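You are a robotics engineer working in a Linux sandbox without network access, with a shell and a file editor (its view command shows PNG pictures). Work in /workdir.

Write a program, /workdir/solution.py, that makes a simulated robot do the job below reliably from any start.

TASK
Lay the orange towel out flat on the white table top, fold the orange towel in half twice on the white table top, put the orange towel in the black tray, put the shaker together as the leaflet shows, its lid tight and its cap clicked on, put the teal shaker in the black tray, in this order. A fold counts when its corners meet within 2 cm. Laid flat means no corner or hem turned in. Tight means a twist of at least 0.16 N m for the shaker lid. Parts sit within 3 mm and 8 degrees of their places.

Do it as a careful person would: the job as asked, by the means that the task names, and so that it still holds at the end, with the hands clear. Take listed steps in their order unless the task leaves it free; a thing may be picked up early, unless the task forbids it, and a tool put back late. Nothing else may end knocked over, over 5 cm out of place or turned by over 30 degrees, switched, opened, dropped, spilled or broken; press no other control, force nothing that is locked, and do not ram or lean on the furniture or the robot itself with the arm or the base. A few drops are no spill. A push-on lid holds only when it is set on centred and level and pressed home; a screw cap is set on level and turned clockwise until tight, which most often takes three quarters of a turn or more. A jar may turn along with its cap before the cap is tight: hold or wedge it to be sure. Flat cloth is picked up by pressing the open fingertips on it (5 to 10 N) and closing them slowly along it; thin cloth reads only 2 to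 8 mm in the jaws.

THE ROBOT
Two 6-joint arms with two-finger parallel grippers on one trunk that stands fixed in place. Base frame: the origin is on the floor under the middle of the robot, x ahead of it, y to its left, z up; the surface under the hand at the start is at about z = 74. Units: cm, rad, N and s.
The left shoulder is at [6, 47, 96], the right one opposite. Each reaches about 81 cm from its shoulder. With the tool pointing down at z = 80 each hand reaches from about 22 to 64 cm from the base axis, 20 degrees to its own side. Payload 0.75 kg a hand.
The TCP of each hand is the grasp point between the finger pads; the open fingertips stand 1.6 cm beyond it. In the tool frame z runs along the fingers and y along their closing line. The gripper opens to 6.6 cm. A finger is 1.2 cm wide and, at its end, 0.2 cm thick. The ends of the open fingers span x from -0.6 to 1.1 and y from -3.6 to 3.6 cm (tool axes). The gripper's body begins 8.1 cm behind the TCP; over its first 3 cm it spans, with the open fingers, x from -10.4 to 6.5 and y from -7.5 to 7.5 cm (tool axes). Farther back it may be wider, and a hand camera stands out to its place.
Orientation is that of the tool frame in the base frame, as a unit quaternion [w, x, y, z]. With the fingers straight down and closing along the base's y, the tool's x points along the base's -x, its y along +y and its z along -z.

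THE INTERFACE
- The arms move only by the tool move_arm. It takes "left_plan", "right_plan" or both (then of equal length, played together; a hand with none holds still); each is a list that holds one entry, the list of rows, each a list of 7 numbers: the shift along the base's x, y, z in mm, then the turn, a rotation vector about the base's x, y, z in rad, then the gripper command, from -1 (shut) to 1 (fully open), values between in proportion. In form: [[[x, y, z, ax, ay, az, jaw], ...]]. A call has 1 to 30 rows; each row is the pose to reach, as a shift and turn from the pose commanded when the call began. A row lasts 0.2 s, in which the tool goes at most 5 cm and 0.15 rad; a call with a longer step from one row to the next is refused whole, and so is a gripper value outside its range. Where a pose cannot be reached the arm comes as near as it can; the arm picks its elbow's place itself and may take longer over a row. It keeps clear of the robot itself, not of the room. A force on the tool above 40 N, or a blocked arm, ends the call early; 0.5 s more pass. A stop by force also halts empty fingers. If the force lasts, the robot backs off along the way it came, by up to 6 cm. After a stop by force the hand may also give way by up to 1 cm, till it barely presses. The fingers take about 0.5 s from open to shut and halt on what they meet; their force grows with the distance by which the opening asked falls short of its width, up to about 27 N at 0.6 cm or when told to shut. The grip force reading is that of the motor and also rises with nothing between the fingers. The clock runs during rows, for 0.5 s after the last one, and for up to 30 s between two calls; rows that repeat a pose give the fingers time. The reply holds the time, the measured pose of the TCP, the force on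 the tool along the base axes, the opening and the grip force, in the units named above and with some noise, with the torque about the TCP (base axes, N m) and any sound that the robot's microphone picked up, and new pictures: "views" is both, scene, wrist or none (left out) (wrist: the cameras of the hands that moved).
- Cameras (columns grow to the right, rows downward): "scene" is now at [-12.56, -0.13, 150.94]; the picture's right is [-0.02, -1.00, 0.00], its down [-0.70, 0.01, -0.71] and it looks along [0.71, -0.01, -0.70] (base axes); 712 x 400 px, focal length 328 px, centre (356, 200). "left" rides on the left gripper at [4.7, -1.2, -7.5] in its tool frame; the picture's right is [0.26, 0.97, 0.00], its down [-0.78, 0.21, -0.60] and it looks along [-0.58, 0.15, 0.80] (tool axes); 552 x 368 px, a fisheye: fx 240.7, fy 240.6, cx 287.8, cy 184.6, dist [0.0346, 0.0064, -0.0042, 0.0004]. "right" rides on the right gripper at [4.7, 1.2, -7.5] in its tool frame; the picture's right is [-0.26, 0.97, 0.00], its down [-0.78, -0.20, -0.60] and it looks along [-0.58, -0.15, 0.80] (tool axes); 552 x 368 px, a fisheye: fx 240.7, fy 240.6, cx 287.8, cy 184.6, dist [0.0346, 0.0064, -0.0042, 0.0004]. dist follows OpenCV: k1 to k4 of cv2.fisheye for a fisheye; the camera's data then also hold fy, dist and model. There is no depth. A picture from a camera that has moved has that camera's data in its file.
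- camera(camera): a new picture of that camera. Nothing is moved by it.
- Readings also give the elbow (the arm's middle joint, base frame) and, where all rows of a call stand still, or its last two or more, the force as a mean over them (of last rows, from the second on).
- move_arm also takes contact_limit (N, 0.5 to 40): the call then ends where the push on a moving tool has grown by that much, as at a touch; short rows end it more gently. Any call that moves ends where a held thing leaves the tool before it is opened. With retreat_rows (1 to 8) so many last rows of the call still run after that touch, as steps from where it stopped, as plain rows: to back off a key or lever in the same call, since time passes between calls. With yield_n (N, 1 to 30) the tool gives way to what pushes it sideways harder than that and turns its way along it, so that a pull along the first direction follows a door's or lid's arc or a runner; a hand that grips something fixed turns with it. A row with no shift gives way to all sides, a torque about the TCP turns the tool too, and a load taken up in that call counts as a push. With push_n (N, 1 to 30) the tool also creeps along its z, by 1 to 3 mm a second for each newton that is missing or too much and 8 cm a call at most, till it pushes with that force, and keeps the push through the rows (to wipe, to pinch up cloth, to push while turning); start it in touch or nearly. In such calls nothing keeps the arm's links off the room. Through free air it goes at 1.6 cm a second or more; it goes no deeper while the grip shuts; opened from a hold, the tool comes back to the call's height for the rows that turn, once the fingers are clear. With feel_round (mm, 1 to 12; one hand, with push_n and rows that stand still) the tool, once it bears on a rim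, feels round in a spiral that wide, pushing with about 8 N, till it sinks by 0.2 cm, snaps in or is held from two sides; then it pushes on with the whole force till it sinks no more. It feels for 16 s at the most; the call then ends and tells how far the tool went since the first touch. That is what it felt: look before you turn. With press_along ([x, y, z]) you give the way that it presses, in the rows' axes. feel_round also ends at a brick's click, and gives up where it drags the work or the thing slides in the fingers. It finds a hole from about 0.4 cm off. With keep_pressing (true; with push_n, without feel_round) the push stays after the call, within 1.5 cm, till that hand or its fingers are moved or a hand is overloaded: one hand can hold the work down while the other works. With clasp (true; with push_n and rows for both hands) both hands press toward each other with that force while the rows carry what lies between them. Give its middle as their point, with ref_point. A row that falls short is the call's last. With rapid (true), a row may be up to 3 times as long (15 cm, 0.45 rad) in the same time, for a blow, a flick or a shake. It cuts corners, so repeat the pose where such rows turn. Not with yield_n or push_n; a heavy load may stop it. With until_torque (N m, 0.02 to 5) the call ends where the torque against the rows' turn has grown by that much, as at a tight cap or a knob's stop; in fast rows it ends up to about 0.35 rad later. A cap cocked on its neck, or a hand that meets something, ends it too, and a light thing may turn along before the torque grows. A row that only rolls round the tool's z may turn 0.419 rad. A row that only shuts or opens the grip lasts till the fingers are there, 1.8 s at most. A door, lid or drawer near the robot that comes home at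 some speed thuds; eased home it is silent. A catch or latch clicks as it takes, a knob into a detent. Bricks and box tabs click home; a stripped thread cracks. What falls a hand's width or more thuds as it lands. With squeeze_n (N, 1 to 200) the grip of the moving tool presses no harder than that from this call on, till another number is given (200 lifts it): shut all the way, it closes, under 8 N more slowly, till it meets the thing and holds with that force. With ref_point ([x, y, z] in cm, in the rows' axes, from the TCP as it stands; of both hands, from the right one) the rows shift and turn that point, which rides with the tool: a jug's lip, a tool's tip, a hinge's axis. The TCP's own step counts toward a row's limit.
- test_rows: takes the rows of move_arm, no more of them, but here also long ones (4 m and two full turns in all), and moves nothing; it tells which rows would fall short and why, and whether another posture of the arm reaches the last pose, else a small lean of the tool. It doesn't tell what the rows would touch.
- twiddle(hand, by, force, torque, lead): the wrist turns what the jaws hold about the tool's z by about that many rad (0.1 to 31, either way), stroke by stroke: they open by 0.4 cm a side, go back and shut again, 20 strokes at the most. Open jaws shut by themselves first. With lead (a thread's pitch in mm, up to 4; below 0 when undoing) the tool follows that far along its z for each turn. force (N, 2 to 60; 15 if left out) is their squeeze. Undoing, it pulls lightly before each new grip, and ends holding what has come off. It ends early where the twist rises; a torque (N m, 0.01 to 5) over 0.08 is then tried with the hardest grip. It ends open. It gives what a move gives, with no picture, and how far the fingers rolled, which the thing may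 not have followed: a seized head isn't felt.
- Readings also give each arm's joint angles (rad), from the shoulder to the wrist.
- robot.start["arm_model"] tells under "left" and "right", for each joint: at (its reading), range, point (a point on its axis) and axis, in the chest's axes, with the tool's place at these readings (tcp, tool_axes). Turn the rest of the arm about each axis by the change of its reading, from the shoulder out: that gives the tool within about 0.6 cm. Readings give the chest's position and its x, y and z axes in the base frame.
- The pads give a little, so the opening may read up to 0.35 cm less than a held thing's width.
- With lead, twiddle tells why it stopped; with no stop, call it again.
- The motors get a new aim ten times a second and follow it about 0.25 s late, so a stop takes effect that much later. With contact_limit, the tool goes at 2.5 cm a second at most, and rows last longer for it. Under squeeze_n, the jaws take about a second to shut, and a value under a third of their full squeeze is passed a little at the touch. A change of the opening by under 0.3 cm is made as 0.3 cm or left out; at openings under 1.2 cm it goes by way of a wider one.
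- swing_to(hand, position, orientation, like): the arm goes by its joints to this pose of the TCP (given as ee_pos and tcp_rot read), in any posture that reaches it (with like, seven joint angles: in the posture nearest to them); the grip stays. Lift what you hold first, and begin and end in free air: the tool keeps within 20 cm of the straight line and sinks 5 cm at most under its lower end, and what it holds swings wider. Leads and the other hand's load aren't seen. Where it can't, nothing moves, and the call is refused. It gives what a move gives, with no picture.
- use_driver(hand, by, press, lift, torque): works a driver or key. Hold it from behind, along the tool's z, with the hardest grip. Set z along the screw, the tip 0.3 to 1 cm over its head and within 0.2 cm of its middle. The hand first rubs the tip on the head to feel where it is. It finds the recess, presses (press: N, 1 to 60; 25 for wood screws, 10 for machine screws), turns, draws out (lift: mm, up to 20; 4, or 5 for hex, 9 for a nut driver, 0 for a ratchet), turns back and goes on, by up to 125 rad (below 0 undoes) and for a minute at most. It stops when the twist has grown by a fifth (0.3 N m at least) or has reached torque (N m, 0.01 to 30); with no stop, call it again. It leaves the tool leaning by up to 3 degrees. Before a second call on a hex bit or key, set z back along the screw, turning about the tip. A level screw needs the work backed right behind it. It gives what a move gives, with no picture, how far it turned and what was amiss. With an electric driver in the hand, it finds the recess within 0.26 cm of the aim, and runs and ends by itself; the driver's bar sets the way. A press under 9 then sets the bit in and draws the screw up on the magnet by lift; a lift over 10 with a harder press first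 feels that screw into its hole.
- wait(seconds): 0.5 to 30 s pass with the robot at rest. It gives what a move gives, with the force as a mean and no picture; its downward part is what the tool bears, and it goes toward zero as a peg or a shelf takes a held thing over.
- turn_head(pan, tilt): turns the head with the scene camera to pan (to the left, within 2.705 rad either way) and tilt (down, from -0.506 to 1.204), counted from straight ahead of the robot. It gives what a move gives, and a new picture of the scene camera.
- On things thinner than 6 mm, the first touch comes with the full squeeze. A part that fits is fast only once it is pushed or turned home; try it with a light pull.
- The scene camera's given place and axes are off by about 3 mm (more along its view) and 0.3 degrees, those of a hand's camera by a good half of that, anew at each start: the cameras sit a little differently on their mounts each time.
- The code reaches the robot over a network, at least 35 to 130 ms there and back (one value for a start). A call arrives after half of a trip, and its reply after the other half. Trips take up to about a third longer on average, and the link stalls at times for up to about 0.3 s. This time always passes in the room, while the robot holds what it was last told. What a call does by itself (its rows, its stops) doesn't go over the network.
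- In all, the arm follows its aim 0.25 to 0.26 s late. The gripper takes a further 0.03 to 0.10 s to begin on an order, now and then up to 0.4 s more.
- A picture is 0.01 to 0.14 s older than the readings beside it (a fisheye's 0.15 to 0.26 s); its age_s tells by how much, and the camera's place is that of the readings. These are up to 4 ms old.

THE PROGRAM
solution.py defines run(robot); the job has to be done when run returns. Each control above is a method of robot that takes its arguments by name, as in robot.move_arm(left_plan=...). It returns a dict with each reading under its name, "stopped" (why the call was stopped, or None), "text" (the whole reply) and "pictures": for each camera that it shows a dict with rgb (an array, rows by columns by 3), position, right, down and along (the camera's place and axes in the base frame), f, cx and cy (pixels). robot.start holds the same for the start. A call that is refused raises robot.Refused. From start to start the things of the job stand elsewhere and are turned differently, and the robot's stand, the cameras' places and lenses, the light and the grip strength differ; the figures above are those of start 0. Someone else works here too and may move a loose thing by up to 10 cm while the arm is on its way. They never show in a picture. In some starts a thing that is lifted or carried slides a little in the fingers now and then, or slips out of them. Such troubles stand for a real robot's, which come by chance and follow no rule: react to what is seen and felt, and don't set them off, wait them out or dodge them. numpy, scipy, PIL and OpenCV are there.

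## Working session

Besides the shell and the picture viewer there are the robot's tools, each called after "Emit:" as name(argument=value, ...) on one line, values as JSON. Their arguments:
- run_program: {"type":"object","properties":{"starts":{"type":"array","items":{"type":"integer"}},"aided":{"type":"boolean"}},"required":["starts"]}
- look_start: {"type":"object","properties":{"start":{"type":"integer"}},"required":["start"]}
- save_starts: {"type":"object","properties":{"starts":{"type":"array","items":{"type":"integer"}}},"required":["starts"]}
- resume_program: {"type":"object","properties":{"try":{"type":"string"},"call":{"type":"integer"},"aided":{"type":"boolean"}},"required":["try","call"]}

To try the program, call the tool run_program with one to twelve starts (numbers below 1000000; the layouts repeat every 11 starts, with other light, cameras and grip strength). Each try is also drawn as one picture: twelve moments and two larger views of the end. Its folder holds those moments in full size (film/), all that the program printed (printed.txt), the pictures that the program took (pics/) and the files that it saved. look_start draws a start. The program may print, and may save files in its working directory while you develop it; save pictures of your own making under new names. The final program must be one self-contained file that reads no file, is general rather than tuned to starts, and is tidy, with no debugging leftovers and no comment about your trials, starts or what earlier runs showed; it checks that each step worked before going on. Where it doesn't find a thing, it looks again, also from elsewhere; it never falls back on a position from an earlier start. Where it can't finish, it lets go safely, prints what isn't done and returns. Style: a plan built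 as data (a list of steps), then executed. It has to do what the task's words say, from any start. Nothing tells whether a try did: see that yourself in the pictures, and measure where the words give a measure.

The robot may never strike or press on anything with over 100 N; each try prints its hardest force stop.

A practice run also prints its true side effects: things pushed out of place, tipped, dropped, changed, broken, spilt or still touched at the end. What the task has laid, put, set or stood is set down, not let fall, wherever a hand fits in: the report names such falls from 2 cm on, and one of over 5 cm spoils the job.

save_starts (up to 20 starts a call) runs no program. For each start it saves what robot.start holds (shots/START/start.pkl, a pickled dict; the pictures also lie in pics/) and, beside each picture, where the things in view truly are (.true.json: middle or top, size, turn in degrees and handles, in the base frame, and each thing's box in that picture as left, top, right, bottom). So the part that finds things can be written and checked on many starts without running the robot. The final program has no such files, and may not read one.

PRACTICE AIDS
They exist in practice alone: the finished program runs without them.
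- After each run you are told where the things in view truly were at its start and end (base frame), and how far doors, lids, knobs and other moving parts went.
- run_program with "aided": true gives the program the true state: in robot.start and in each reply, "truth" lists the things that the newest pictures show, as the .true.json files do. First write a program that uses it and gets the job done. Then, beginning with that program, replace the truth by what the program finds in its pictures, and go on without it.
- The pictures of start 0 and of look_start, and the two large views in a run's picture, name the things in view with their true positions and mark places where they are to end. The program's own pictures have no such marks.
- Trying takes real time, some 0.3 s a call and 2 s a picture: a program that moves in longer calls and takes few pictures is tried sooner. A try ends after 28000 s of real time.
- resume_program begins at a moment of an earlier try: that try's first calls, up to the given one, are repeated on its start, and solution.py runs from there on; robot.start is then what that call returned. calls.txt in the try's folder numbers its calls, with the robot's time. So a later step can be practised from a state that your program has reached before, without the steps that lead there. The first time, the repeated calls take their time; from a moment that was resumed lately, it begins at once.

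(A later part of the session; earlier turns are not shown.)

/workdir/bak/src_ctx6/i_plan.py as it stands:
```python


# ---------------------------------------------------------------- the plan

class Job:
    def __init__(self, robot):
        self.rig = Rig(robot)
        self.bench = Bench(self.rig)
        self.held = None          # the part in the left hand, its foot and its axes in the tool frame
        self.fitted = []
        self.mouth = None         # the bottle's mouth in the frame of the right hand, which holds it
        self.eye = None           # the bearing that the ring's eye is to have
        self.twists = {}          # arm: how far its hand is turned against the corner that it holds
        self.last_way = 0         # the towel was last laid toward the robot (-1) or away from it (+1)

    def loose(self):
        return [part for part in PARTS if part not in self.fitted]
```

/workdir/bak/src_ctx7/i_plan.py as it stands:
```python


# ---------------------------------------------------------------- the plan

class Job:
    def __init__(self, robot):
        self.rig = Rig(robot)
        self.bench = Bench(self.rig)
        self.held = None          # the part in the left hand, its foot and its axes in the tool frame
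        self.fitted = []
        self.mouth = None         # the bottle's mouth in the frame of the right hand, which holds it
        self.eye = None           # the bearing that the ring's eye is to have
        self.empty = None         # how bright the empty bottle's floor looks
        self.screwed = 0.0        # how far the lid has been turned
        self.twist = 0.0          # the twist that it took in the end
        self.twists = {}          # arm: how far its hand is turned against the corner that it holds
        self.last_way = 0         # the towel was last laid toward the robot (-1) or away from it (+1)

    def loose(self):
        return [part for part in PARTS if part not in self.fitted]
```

```bash
cd /workdir && wc -l src/*.py dev/*.py
```

```text
   168 src/a_core.py
   407 src/b_rig.py
   231 src/c_see.py
   222 src/d_bench.py
   183 src/e_parts.py
   144 src/f_towel.py
   469 src/g_cloth.py
   406 src/h_shaker.py
   108 src/i_plan.py
    35 dev/base0.py
    62 dev/base1.py
    17 dev/brief.py
     3 dev/build.py
    13 dev/cam0.py
    46 dev/common.py
    19 dev/dry.py
    90 dev/harness.py
     7 dev/last.py
    41 dev/lib.py
    20 dev/mos.py
     8 dev/pairs.py
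     5 dev/show.py
    52 dev/tw.py
     8 dev/two.py
    41 dev/x1.py
     7 dev/x10.py
    19 dev/x2.py
    11 dev/x3.py
     6 dev/x4.py
    81 dev/x5.py
     7 dev/x6.py
     3 dev/x7.py
    97 dev/x7_old.py
     9 dev/x8.py
    11 dev/x9.py
  3056 total
```

```bash
cd /workdir && cat src/g_cloth.py
```

```text
# ---------------------------------------------------------------- handling the towel

WORK = Grid((22, 80), (-60, 42), 0.2)


class Pinch:
    """How a hand takes hold of cloth: where its fingertips meet, and from which opening.

    At an edge one finger rests on the cloth; the hand shifts by `pin` as it closes,
    so that this finger stays put while the other sweeps the hem up.
    """

    def __init__(self, spot, R, opening, pin):
        self.spot, self.R, self.opening, self.pin = spot, R, opening, pin

    def start(self):
        """The TCP when the open fingertips just touch the table."""
        p = self.spot - self.pin - self.R @ TIPS
        return p + (TABLE - lowest_tip(p, self.R, self.opening)) * UP

    def overhang(self, bench):
        """How far the hand stands out behind the towel's stretch, where the leaflet leans back."""
        points = hand_points(self.start(), self.R, self.opening) - bench.zone()
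        return (points[:, 0] - 0.3 * points[:, 2]).max() - TOWEL[1] - 2.5

    def fits(self, bench, arm):
        points = hand_points(self.start(), self.R, self.opening)
        return (all(arm.reaches(self.start() + up * UP, self.R, 0.6) for up in (-0.6, 7.0))
                and bench.room(points).min() > 0.5 and bench.off_tray(points[points[:, 2] < TABLE + 4]).min() > 0.2)


def corner_pinch(bench, arm, corner):
    """The best way for this hand to take the corner, with its cost; None if there is none."""
    options, outward = [], arm.outward(corner.point)
    for off in range(-180, 180, 15):
        yaw = bearing(corner.inward) + off
        swing = abs(wrap(yaw - outward))
        closing = heading(yaw + 90) * np.sign(heading(yaw + 90) @ corner.inward)
        edgewise = min(1.0, 1.42 * closing @ corner.inward)
        for lean in range(0, 37 if swing < 40 else 13, 4) if swing < 150 else ():
            pinch = Pinch(corner.point + (1.8 + 0.7 * edgewise) * corner.inward,
                          tool(yaw, lean, yaw + 180 * (swing > 90)), 5.5 - 1.9 * edgewise, 1.2 * edgewise * closing)
            if pinch.fits(bench, arm):
                options.append((0.01 * lean + 0.001 * swing + 0.001 * abs(off) + 0.3 * (off % 45 > 0) + 0.3 * edgewise
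                                + 0.1 * max(pinch.overhang(bench), 0), pinch))
                break
    return min(options, key=lambda option: option[0], default=None)


def hem_pinch(bench, arm, corner, inward):
    """A pinch across the long hem, just beside this hand's corner of it; None if there is none."""
    along = np.cross(UP, inward) * -arm.sign * np.sign(inward[0])
    pinches = (Pinch(corner + 2.0 * inward + 1.5 * along, tool(bearing(along), lean), 3.6, 1.2 * inward)
               for lean in range(0, 30, 2))
    return next((pinch for pinch in pinches if pinch.fits(bench, arm)), None)


def has_cloth(arm):
    return 0.1 < arm.opening < 3.0


def hover(job, pinches):
    """Bring the open hands over their pinches and give what their cameras see."""
    for arm, pinch in pinches.items():
        job.bench.go(arm, pinch.start() + 6 * UP, pinch.R, opening=FULL_OPENING)
    return {arm: job.rig.look(arm) for arm in pinches}


def corner_near(view, point, inward, height=CLOTH):
    """The corner that a close view shows at about this place, or None."""
    corners = [corner for corner in Outline(view, Grid.around(point, 11), height).corners()
               if corner.inward @ inward > 0.8 and norm(corner.point - point) < 2.5]
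    return min(corners, key=lambda corner: corner.flaw, default=None)


def pinch_up(job, pinches):
    """Press the open fingertips on the cloth, close them slowly and lift; tell whether all hands hold it."""
    rig = job.rig
    for arm, pinch in pinches.items():
        rig.move(arm, pinch.start() + 1.5 * UP, pinch.R, opening=pinch.opening)
    rig.follow({arm: [(pinch.start() + 1.5 * UP, pinch.R)] for arm, pinch in pinches.items()})
    rig.follow({arm: [(pinch.start() - 0.6 * UP, pinch.R)] for arm, pinch in pinches.items()}, speed=2, free=False)
    for _ in range(3):
        shut = min(1 - arm.opening / pinch.opening for arm, pinch in pinches.items())
        shares = np.minimum(1, np.arange(max(shut, 0) + 0.1, 1.25, 0.1))
        if rig.send({arm: (arm.aims([(pinch.start() - 0.6 * UP + share * pinch.pin, pinch.R, None) for share in shares]),
                           [jaw_for(pinch.opening * (1 - share)) for share in shares])
                     for arm, pinch in pinches.items()}, free=False, squeeze_n=200):
            break
    rig.follow({arm: [(arm.p + 2.5 * UP, arm.R)] for arm in pinches}, speed=5)
    return all(has_cloth(arm) for arm in pinches)


def let_go(job, arms, opening=4.5, onward=np.zeros(3)):
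    """Open slowly, the lower finger keeping its height, then slip out from under the hem and rise."""
    shares = np.arange(1, 7) / 6
    job.rig.send({arm: (arm.aims([(arm.p + share * (opening / 2 * abs(arm.R[2, 1]) * UP + 0.5 * onward), arm.R, None)
                                  for share in shares]), [jaw_for(share * opening) for share in shares])
                  for arm in arms})
    job.rig.follow({arm: [arm.reaching(arm.tips + out * onward + up * UP, arm.R) for out, up in ((2.0, 1), (2.5, 6))]
                    for arm in arms}, speed=4)


def tow(job, routes, speed=8.0):
    """Move hands that hold cloth."""
    if not job.rig.follow(routes, speed=speed) or not all(has_cloth(arm) for arm in routes):
        raise Trouble("the towel slipped from the fingers")


def survey(job, height=CLOTH):
    """The towel's outline with both hands out of the picture."""
    job.bench.park()
    return Outline(job.rig.scene(), WORK, height)


def take_corners(job, corners):
    """Pinch a corner with each of these hands, aiming anew from close by."""
    def pinches():
        options = {arm: corner and corner_pinch(job.bench, arm, corner) for arm, corner in corners.items()}
        if not all(options.values()):
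            raise Trouble("a corner of the towel cannot be got at")
        return {arm: option[1] for arm, option in options.items()}

    for _ in range(3):
        corners = {arm: Outline(view, Grid.around(corners[arm].point, 12)).tip(-corners[arm].inward, corners[arm].point)
                   for arm, view in hover(job, pinches()).items()}
        pinch_up(job, pinches())
        for arm, corner in corners.items():
            job.twists[arm] = wrap(bearing(-arm.R[:, 0]) - bearing(corner.inward))
        corners = {arm: corner for arm, corner in corners.items() if not has_cloth(arm)}
        if not corners:
            return
    raise Trouble("a corner of the towel was missed")


def take_hem(job, ends, inward):
    """Pinch a long hem beside both of its corners, aiming anew from close by."""
    def pinches():
        options = {arm: hem_pinch(job.bench, arm, point, inward) for arm, point in ends.items()}
        if not all(options.values()):
            raise Trouble("a hem of the towel cannot be got at")
        return options

    across = unit(ends[job.rig.left] - ends[job.rig.right])
    seen = {arm: corner_near(view, ends[arm], unit(inward - arm.sign * across))
            for arm, view in hover(job, pinches()).items()}
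    if not all(seen.values()):
        raise Trouble("a corner of the towel is not where it was seen")
    ends = {arm: corner.point for arm, corner in seen.items()}
    if not pinch_up(job, pinches()):
        raise Trouble("a hem of the towel was missed")
    job.twists = {arm: -45 * arm.sign for arm in ends}


# ---------------------------------------------------------------- spreading the towel

def zone_point(bench, x, y, z):
    """A point counted from the middle of the near edge of the towel's stretch."""
    return bench.zone() + [x, TOWEL[0] / 2 + y, z]


def true_corners(outline, flaw=1.2):
    return sorted((corner for corner in outline.corners() if corner.flaw < flaw), key=lambda corner: corner.flaw)


def trail(job, arm):
    """Hang the towel from one hand and trail its lowest point, always a corner, onto the table; give that."""
    side = arm.sign
    hang, way = at((job.bench.zone()[0] + 7, -13 * side), TABLE), heading(70 * side)

    def over(along, up):
        return arm.touching(hang + along * way + up * UP)

    first = at(arm.tips + 4 * side * heading(90), max(arm.tips[2] + 12, TABLE + 14))
    tow(job, {arm: [arm.touching(first), over(22, 46), over(12, 57), over(0, 57)]}, speed=11)
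    job.rig.call("wait", seconds=1.5)
    spots, cloth, _ = hanging(job.rig.scene(), arm.tips, heading(bearing(hang)))
    length = np.clip(arm.tips[2] - spots[cloth][:, 2].min(initial=arm.tips[2]), 30, 52)
    tow(job, {arm: [over(0, length + 1), over(12, length - 4), over(32, length - 19)]})
    return Outline(job.rig.scene(), WORK).tip(-way)


def tow_abreast(job, places, span, way, speed=8.0):
    """Move both hands through (x, z, lean), each turned as its corner will lie: the cloth between (0) or beyond (1)."""
    routes = {arm: [] for arm in job.rig.arms}
    for arm, (x, z, *lean) in itertools.product(routes, places):
        point = zone_point(job.bench, x, arm.sign * span / 2, z)
        swing = wrap(job.twists[arm] - arm.sign * (90 - 45 * way) - arm.outward(point))
        routes[arm].append(arm.touching(point, arm.outward(point) + np.clip(swing, -150, 150), *lean))
    tow(job, routes, speed)


def stretch(job, way):
    """Lift the towel with both hands and part them until it is taut; give how far apart they then are."""
    left, right = job.rig.arms
    tow(job, {arm: [(arm.p + max(TABLE + 9 - arm.tips[2], 0) * UP, arm.R)] for arm in job.rig.arms})
    apart = norm((left.tips - right.tips)[:2])
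    for span in (26.0, 29.0, 32.0, 35.0, 37.5, 39.5, 41.0, 42.5, 44.0, 46.5, 49.0, 51.0, 52.5):
        if span > min(apart - 3, 37):
            tow_abreast(job, [(18, 31.5)], span, way)
            apart = norm(left.tips - right.tips)
            if apart < span - 0.9:
                break
    return apart


def lay_tips(job):
    """Trail the two corners that hang from the taut diagonal onto the table, the nearer one on top.

    That corner ends a long hem from the farther hand, so the other hand lets go to take it.
    """
    left, right = job.rig.arms
    middle, span = (left.tips + right.tips) / 2, norm(left.tips - right.tips) - 0.5
    job.rig.call("wait", seconds=1.5)
    arm = left if front_flap(job.rig.scene(), middle) > 0 else right
    tow_abreast(job, [(-3.0, 30.0)], span, 0)
    job.rig.call("wait", seconds=1.0)
    tow_abreast(job, [(-2.5, 25.0), (7.0, 20.5), (20.0, 13.5)], span, 0)
    tow(job, {arm: [arm.touching(zone_point(job.bench, 27.0, 18.0 * arm.sign, 2.5), -90 * arm.sign)]}, speed=6)
    let_go(job, [arm])
    job.bench.park(arm)
    return {arm: Outline(job.rig.scene(), WORK).tip(heading(180 - 25 * arm.sign))}


def lay(job, lean):
    """Draw the held hem taut, touch the lower one down and draw the held one on over it, toward the robot."""
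    span = stretch(job, 1) - 0.3
    if not TOWEL[0] - 9 < span < TOWEL[0] + 1:
        raise Trouble("the hands do not hold a long hem")
    inside = max((TOWEL[0] - span) / 2, 1.0)
    length, end = TOWEL[1] - inside, inside - 0.8 + 0.04 * lean
    touch = end + length + 3.0
    tow_abreast(job, [(touch + 4, length + 4)], span, 1, speed=7)
    job.rig.call("wait", seconds=1.5)
    tow_abreast(job, [(touch + 4, length + 2), (touch - 9, length - 4), (end + 4, 2.8, lean), (end, 1.0, lean)], span, 1)
    let_go(job, job.rig.arms, 4.5, heading(180) * (lean > 0))


def hold_diagonal(job, outline):
    """Get two opposite corners into the hands and draw the towel taut between them."""
    rig, bench = job.rig, job.bench
    corners = true_corners(outline, 2.0) + [outline.tip(heading(way)) for way in range(0, 360, 30)]
    options = [(corner.flaw + option[0] + 0.3 * (arm is rig.left), arm, corner) for arm in rig.arms
               for corner in corners if corner for option in [corner_pinch(bench, arm, corner)] if option]
    if not options:
        raise Trouble("no edge of the towel can be got at")
    _, arm, corner = min(options, key=lambda option: option[0])
    take_corners(job, {arm: corner})
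    for _ in range(3):
        other = rig.other(arm)
        take_corners(job, {other: trail(job, arm)})
        if stretch(job, 0) > np.hypot(*TOWEL) - 4.5:
            return
        tow_abreast(job, [(14, 31.5)], 24, 0)
        rig.grip([arm], 4.5, rows=6)
        bench.park(arm)
        arm = other
    raise Trouble("no opposite corners of the towel came to hand")


def clean_hems(job, outline):
    """The long hems that can be taken as the towel lies, the near one first: (ends, the way inward)."""
    (left, right), corners = job.rig.arms, outline.four_corners()
    for a, b, way in ((corners[0], corners[3], 1), (corners[1], corners[2], -1)):
        if a and b and TOWEL[0] - 2.1 < norm(a.point - b.point) < TOWEL[0] + 1.2 and a.point[1] > b.point[1] + 35:
            ends, inward = {left: a.point, right: b.point}, way * np.cross(unit(a.point - b.point), UP)
            if all(hem_pinch(job.bench, arm, point, inward) for arm, point in ends.items()):
                yield ends, inward


def spread(job):
    """Get the ends of a long hem into the hands and lay the towel down from them."""
    outline = survey(job)
    hem = next(clean_hems(job, outline), None) if job.relaid < 3 else None
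    job.relaid = job.relaid + 1 if hem else 0
    if hem:
        take_hem(job, *hem)
    else:
        hold_diagonal(job, outline)
        take_corners(job, lay_tips(job))
    lay(job, 25 if hem else 0)


def sides(box):
    return np.linalg.norm(box - np.roll(box, -1, 0), axis=1)


def axes_of(box):
    """The ways ahead and to the left along the towel."""
    across = unit(box[0] + box[1] - box[2] - box[3])
    return np.cross(across, UP), across


def measures(outline, depth, length):
    """Whether the outline is an oblong whose sides lie within these limits."""
    box = outline.box()
    return box is not None and all(low < side < high for side, (low, high) in zip(sides(box), [depth, length] * 2))


def is_flat(job):
    outline = survey(job)
    return (measures(outline, (28.0, 30.5), (42.5, 45.8)) and outline.area > 1245
            and job.bench.off_zone(outline.box()).max() < 3.5 and job.bench.inset_at(outline.box()).min() > 0.5)


def drop_cloth(job):
    """Lower whatever cloth the hands hold onto the table and let it go."""
    arms = [arm for arm in job.rig.arms if has_cloth(arm)]
    high = [arm for arm in arms if arm.tips[2] > TABLE + 6]
    if high:
        job.rig.follow({arm: [arm.touching(zone_point(job.bench, x, 12 * arm.sign * (len(arms) - 1), z))
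                              for x, z in ((22, min(arm.tips[2] - TABLE, 25)), (6, 3))] for arm in high}, speed=8)
    if arms:
        let_go(job, arms)


# ---------------------------------------------------------------- folding the towel

SKEW = 1.0                # the first fold's upper layer lies this far left, as the second fold takes up less of it
SIDE = 6.6
LEAN2 = 55
LEAN3 = 25


class Flap:
    """The part of the towel that a hand turns over onto a corner."""

    def __init__(self, arm, corner, onward, inward, aside, half, layers, leans):
        self.arm, self.corner, self.layers = arm, corner, layers
        self.onward, self.inward = onward, inward       # the way the flap goes, and along its hem from the corner
        self.aside, self.half = aside, half             # from the corner to the fingers, and to the fold
        self.leans = leans                              # of the hand: over the fold, halfway down, at the end
        self.reach = half - 3.2                         # the cloth between the fold and the fingertips

    def pose(self, along, up, lean):
        point = self.corner + self.aside * self.inward + (along - self.half) * self.onward + up * UP
        return self.arm.touching(point, bearing(self.inward), lean, bearing(-self.onward))

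    def rising(self):
        arc = ((-0.75, 0.35, 0.0), (-0.55, 0.65, 0.0), (-0.3, 0.85, 0.5), (0.0, 0.95, 1.0))[self.layers - 1:]
        return [self.pose(along * self.reach, up * self.reach, share * self.leans[0]) for along, up, share in arc]

    def halfway(self):
        reach = self.reach + 1.2 * self.layers
        return [self.pose(0.55 * reach, 0.6 * reach, self.leans[1])]

    def falling(self):
        return [self.pose(0.85 * self.reach, 0.3 * self.reach + 0.6 * self.layers, 0.8 * self.leans[2]),
                self.pose(self.reach + 0.3, 0.6 + 0.8 * self.layers, self.leans[2])]

    def excess(self, view):
        """Find the corner anew, and tell by how much the part that lies still exceeds a half."""
        grid = Grid.around(self.corner - 0.5 * self.half * self.onward, 0.5 * self.half + 9)
        corner = Outline(view, grid, self.layers * CLOTH).tip(unit(self.onward - self.inward), self.corner)
        fold = Outline(view, grid, 2 * self.layers * CLOTH).tip(unit(-self.onward - 0.5 * self.inward),
                                                                self.corner - self.half * self.onward)
        if corner is None or fold is None:
            return 0.0
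        self.corner = corner.point
        return (corner.point - fold.point) @ self.onward - self.half


def turn_over(job, flaps, view_for):
    """Lift the flaps over, roll the fold on until it halves the towel, and lay them down."""
    tow(job, {flap.arm: flap.rising() for flap in flaps}, speed=6)
    for flap in flaps:
        flap.excess(view_for(flap.arm))
    for _ in range(4):
        tow(job, {flap.arm: flap.halfway() for flap in flaps}, speed=5)
        excesses = [flap.excess(view_for(flap.arm)) for flap in flaps]
        for flap, excess in zip(flaps, excesses):
            flap.reach += excess if max(excesses) < 0.15 else np.clip(0.9 * excess, 0, 1.5)
        if max(excesses) < 0.15:
            break
    tow(job, {flap.arm: flap.falling() for flap in flaps}, speed=5)
    let_go(job, [flap.arm for flap in flaps], 3.0 + 0.5 * flaps[0].layers, flaps[0].onward)


def seen_box(job, layers):
    box = survey(job, layers * CLOTH).box()
    if box is None:
        raise Trouble("the towel's corners are not to be made out")
    return box


def fold_lengthwise(job):
    """Both hands take the far corners and lay them on the near ones."""
    rig, box = job.rig, seen_box(job, 1)
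    ahead, across = axes_of(box)
    take_hem(job, {rig.left: box[1], rig.right: box[2]}, -ahead)
    outline = Outline(rig.scene(), WORK)
    flaps = []
    for arm, point in ((rig.left, box[0]), (rig.right, box[3])):
        corner = outline.tip(unit(arm.sign * across - ahead), point)
        flaps.append(Flap(arm, corner.point if corner else point, -ahead, -arm.sign * across, 1.55 - arm.sign * SKEW,
                          14.5, 1, (0, 14, 28)))
    turn_over(job, flaps, rig.look)


def is_strip(job):
    return measures(survey(job, 2 * CLOTH), (13.4, 15.3), (42.5, 46.3))


def take_end(job, corner, ahead, inward, side, layers):
    """Pinch all layers of an end of the folded towel, so far from its near corner, aiming anew from close by."""
    arm, depth, opening = job.rig.right, 1.8 + 0.25 * layers, 2.4 + 0.9 * layers

    def pinch(point):
        for lean in range(0, 31, 3):
            R = turn(np.cross(ahead, UP), lean) @ tool(bearing(ahead), 12, bearing(inward))
            option = Pinch(point + side * ahead + depth * inward, R, opening, 0.57 * depth * inward)
            if option.fits(job.bench, arm):
                return {arm: option}
        raise Trouble("the end of the towel cannot be got at")

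    seen = corner_near(hover(job, pinch(corner))[arm], corner, unit(ahead + inward), layers * CLOTH)
    if seen is None:
        raise Trouble("the end of the towel is not where it was seen")
    if not pinch_up(job, pinch(seen.point)) or arm.opening < 0.19 * layers:
        raise Trouble("the end of the towel was missed")


def fold_crosswise(job):
    """The right hand takes the strip's end, draws the other end within its reach, and lays the one on the other."""
    rig, arm, box = job.rig, job.rig.right, seen_box(job, 2)
    ahead, across = axes_of(box)
    take_end(job, box[3], ahead, across, SIDE, 2)
    start = at(arm.tips, TABLE)
    tow(job, {arm: [arm.touching(start - back * across + up * UP, bearing(ahead))
                    for back, up in ((1, 6), (7, 10), (18, 12))]}, speed=6)
    corner = Outline(rig.scene(), WORK, 2 * CLOTH).tip(unit(across - ahead), box[0] - 20 * across)
    if corner is None:
        raise Trouble("the left end of the towel is not to be seen")
    turn_over(job, [Flap(arm, corner.point, across, ahead, SIDE - 0.3, 22.0, 2, (LEAN2, LEAN2, 18))], lambda _: rig.scene())


def is_folded(job):
    return measures(survey(job, 3 * CLOTH), (13.4, 16.3), (20.5, 23.5))


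def stow_towel(job):
    """Lift the folded towel by its open end, which keeps the layers together, and lay it in the near half of the tray."""
    rig, bench, arm, box = job.rig, job.bench, job.rig.right, seen_box(job, 3)
    bench.find_tray(rig.scene())
    ahead, across = axes_of(box)
    take_end(job, box[0], ahead, -across, 6.3, 4)
    start = at(arm.tips, TABLE)
    tow(job, {arm: [arm.touching(start - over * across + up * UP, bearing(ahead))
                    for over, up in ((1.5, 8), (7, 17), (14, 26))]}, speed=6)

    def over_tray(places, speed):
        middle, along, length, _ = bench.tray
        end = middle - (length / 2 - 7.0) * heading(along)
        tow(job, {arm: [arm.touching(end + out * heading(along) + up * UP, along + 90, lean, along)
                        for out, up, lean in places]}, speed)

    bench.follow_tray(rig.scene())
    over_tray([(22, 26, 0)], 8)
    rig.call("wait", seconds=1.5)
    over_tray([(22, 22, 0), (15, 17.5, 10), (6, 9, 25), (0, 2.6, LEAN3)], 6)
    let_go(job, [arm], 4.5, -0.7 * heading(bench.tray[1]))


def towel_in_tray(job):
    outline = survey(job, TRAY_FLOOR + 3 * CLOTH)
    job.bench.find_tray(job.rig.scene())
    return 270 < outline.area < 420 and job.bench.off_tray(outline.points).max() < 0
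```

```bash
cd /workdir && cat src/f_towel.py src/i_plan.py
```

```text
# ---------------------------------------------------------------- seeing the towel

CLOTH = 0.45              # the thickness of the towel


class Corner:
    """A square corner of the towel's outline, with the two hems that leave it."""

    def __init__(self, point, hems, flaw):
        self.point, self.hems, self.flaw = point, hems, flaw
        self.inward = unit(hems[0] + hems[1])


def line_through(points):
    middle = points.mean(0)
    way = np.linalg.eigh((points - middle).T @ (points - middle))[1][:, -1]
    return middle, way, float(np.sqrt((np.cross(points - middle, way) ** 2).sum(1).mean()))


def crossing(a, a_way, b, b_way):
    return a + a_way * np.cross(b - a, b_way)[2] / np.cross(a_way, b_way)[2]


class Outline:
    """The towel's silhouette in one view, as if it all lay at one height."""

    def __init__(self, view, grid, height=CLOTH):
        labels, z = labelled(view), TABLE + height
        self.grid = grid
        orange = (grid.seen(view, labels == ORANGE, z) > 0.5).astype(np.uint8)
        warmth = cv2.GaussianBlur(grid.seen(view, view.rgb @ [1.0, 0.0, -1.0], z), (0, 0), 1.0)
        warmer = 2 * warmth > cv2.dilate(warmth, disc(5)) + cv2.erode(warmth, disc(5))
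        self.cells = ndimage.binary_fill_holes(largest(
            cv2.erode(orange, disc(1)) | cv2.dilate(orange, disc(2)) & warmer))
        self.area = self.cells.sum() * grid.step ** 2
        self.points, self.true = np.zeros((0, 3)), np.zeros(0, bool)
        if self.area > 10:
            cells = self.cells.astype(np.uint8)
            self.points = grid.place(cv2.findContours(cells, cv2.RETR_EXTERNAL, cv2.CHAIN_APPROX_NONE)[0][0][:, 0])
            open_table = grid.seen(view, cv2.erode(np.isin(labels, (WHITE, GREY, WIRE, ORANGE, YELLOW))
                                                   .astype(np.uint8), disc(3)), z)
            self.true = grid.value(np.pad(open_table[2:-2, 2:-2], 2), self.points) > 0.9

    def corners(self, hem=4.5):
        """The square corners whose two hems run straight over open table."""
        count, span = len(self.points), int(hem / self.grid.step / 1.1)
        if count < 4 * span:
            return []
        before, after = (unit(np.roll(self.points, k, 0) - self.points) for k in (span, -span))
        sharp = (before * after).sum(1) - 9 * (np.cross(before, after)[:, 2] > 0)
        found = []
        for k in np.nonzero((sharp == ndimage.maximum_filter1d(sharp, span, mode="wrap")) & (sharp > -0.6))[0]:
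            stretches = [(k + way * np.arange(span // 5, span)) % count for way in (-1, 1)]
            if min(self.true[s].mean() for s in stretches) < 0.6:
                continue
            (a, a_way, a_rough), (b, b_way, b_rough) = (line_through(self.points[s[self.true[s]]]) for s in stretches)
            if abs(a_way @ b_way) > 0.55:
                continue
            point = crossing(a, a_way, b, b_way)
            hems = unit([a - point, b - point])
            blunt = np.linalg.norm(self.points - point, axis=1).min()
            flaw = 1.5 * abs(hems[0] @ hems[1]) + 3 * max(a_rough, b_rough) + 0.7 * blunt
            if all(norm(point - other.point) > 2 for other in found):
                found.append(Corner(point, hems, flaw))
        return found

    def tip(self, way, near=None):
        """The spot of the outline that sticks out farthest this way, taken as a corner; None if none is seen."""
        points = self.points[self.true]
        if near is not None:
            points = points[np.linalg.norm(points - near, axis=1) < 7]
        if len(points) < 10:
            return None
        point = points[np.argmax(points @ way)]
        square = [corner for corner in self.corners() if norm(corner.point - point) < 2 and corner.flaw < 1.2]
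        if square:
            return square[0]
        cloth = self.grid.points[self.cells]
        inward = bearing((cloth[np.linalg.norm(cloth - point, axis=1) < 5] - point).mean(0))
        return Corner(point, [heading(inward - 45), heading(inward + 45)], 2.0)

    def rectangle(self):
        """The four-sided figure that fits the outline, near left corner first, then clockwise from above."""
        if self.area < 100:
            return None
        box = self.grid.place(cv2.boxPoints(cv2.minAreaRect(cv2.findNonZero(self.cells.astype(np.uint8)))))
        middle = box.mean(0)
        box = np.array(sorted(box, key=lambda p: -(bearing(p - middle) - 179) % 360))
        points = self.points[self.true]
        for band in (2.0, 0.8):
            lines = []
            for a, b in zip(box, np.roll(box, -1, 0)):
                along, off = (points - a) @ unit(b - a), abs(np.cross(points - a, unit(b - a))[:, 2])
                near = points[(off < band) & (along > 1) & (along < norm(b - a) - 1)]
                lines.append(line_through(near)[:2] if len(near) > 15 else (a, unit(b - a)))
            box = np.array([crossing(*lines[k - 1], *lines[k]) for k in range(4)])
        return box

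    def four_corners(self):
        """The corners of that figure as the outline itself shows them; None where it shows no square one."""
        box, corners = self.rectangle(), self.corners()
        return [min((corner for corner in corners if norm(corner.point - point) < 4 and corner.flaw < 1.2),
                    key=lambda corner: corner.flaw, default=None) for point in box] if box is not None else [None] * 4

    def box(self):
        """The places of the four corners, or None unless all are seen."""
        corners = self.four_corners()
        return np.array([corner.point for corner in corners]) if all(corners) else None


def hanging(scene, point, facing):
    """The towel where it hangs in the upright plane through this point: spots, which are cloth, their brightness."""
    across, up = np.meshgrid(np.arange(-24, 24, 0.2), np.arange(TABLE - point[2] - 4, 0, 0.2))
    spots = point + across[..., None] * np.cross(UP, facing) + up[..., None] * UP
    pixels = scene.project(spots)
    cloth = scene.sample(largest(labelled(scene) == ORANGE).astype(np.float32), pixels) > 0.5
    return spots, cloth, np.log(scene.sample(scene.rgb[..., 0].astype(np.float32), pixels) + 1)


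def front_flap(scene, middle):
    """To which side (+1 left, -1 right) the front one of the two flaps under the taut diagonal hangs.

    The front flap's hem runs on as a line beyond the notch between the two tips.
    """
    _, cloth, light = hanging(scene, middle, heading(0))
    low = np.where(cloth.any(0), cloth.argmax(0), len(cloth))
    half = len(low) // 2
    tips = np.array([np.argmin(low[:half]), half + np.argmin(low[half:])])
    notch = tips[0] + np.argmax(low[tips[0]:tips[1] + 1])
    if low[notch] - low[tips].max() < 10:
        return 1 if np.argmin(low) > half else -1
    rise, run = np.gradient(cv2.GaussianBlur(light, (0, 0), 1.0))
    inside = cv2.erode(cloth.astype(np.uint8), disc(4))

    def line(way, offset):
        (dx, dy, _), steps = heading(way), np.arange(8, 45)
        cells = [low[notch] + steps * dy + offset * dx, notch + steps * dx - offset * dy]
        return abs(ndimage.map_coordinates((rise * dx - run * dy) * inside, cells, order=1).mean())

    strengths = [max(line(bearing([notch - tip, low[notch] - low[tip]]) + off, offset)
                     for off in range(-12, 13, 2) for offset in range(-3, 4)) for tip in tips]
    return 1 if strengths[1] > strengths[0] else -1


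# ---------------------------------------------------------------- the plan

class Job:
    """The robot, the bench, and how far the work has got."""

    def __init__(self, robot):
        self.rig = Rig(robot)
        self.bench = Bench(self.rig)
        self.twists = {}          # arm: how far its hand is turned against the corner that it holds
        self.relaid = 0           # how often in a row the towel was laid anew from a hem
        self.held = None          # the part in the left hand, its foot and its axes in the tool frame
        self.fitted = []
        self.mouth = None         # the bottle's mouth in the frame of the right hand, which holds it
        self.eye = None           # the bearing that the ring's eye is to have
        self.empty = None         # how bright the empty bottle's floor looks
        self.screwed = 0.0        # how far the lid has been turned
        self.twist = 0.0          # the twist that it took in the end

    def loose(self):
        return [part for part in PARTS if part not in self.fitted]


def parts_found(job):
    find_loose(job)
    return all(part in job.bench.places for part in PARTS)


def has_room(job):
    return parts_found(job) and not in_the_way(job.bench, PARTS)


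def drop_part(job):
    """Stand the part that the left hand still holds on the table, and open that hand."""
    rig, arm = job.rig, job.rig.left
    if job.held and holds(arm, job.held[0]):
        set_aside(job)
    job.held = None
    rig.grip([arm], FULL_OPENING, rows=4)
    job.bench.rise(arm)


# A step is tried until its check holds, and `tidy` frees the hands after a try that broke off.
# If a failed try has also undone the step before, the work goes back to the step numbered `back`.
Step = collections.namedtuple("Step", "name do check tidy tries back", defaults=(4, None))


def fitting(part):
    return Step(f"put the {part.name} in its place", functools.partial(fit, part=part),
                functools.partial(sits, part=part), drop_part)


PLAN = [
    Step("find the table, the tray and the parts", calibrate, parts_found, drop_part, 2),
    Step("clear a stretch of the table", make_room, has_room, drop_part, 12),
    Step("lay the towel out flat", spread, is_flat, drop_cloth, 20),
    Step("fold the towel lengthwise", fold_lengthwise, is_strip, drop_cloth, 8, back=1),
    Step("fold the towel crosswise", fold_crosswise, is_folded, drop_cloth, 6, back=1),
    Step("put the towel in the tray", stow_towel, towel_in_tray, drop_cloth, 4, back=1),
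    Step("stand the bottle within reach of both hands", stand_bottle, at_site, drop_part),
    fitting(BALL),
    fitting(RING),
    fitting(STRAINER),
    fitting(LID),
    Step("screw the lid tight", screw_lid, lid_is_tight, drop_part, 3),
    fitting(CAP),
    Step("put the shaker in the tray", stow_shaker, shaker_in_tray, drop_shaker, 3),
]


def attempt(job, *actions):
    """Do these in turn; give what the last one tells, or None if one of them breaks off."""
    try:
        return [action(job) for action in actions][-1]
    except Trouble as trouble:
        print(f"trouble: {trouble}")
        return None


def execute(job, plan, index=0):
    """Work through the plan; give the steps that are not done."""
    tried = collections.Counter()
    while index < len(plan) and tried[index] < plan[index].tries:
        step = plan[index]
        tried[index] += 1
        if attempt(job, step.do, step.check):
            print(f"done: {step.name}")
            index += 1
        else:
            attempt(job, step.tidy)
            if step.back is not None and not attempt(job, plan[index - 1].check):
                index = step.back
    return plan[index:]


def clear_hands(job):
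    if has_bottle(job):
        release_bottle(job)
    job.bench.park(*job.rig.arms)


def run(robot):
    job = Job(robot)
    left_over = execute(job, PLAN)
    attempt(job, clear_hands)
    for step in left_over:
        print(f"not done: {step.name}")
```

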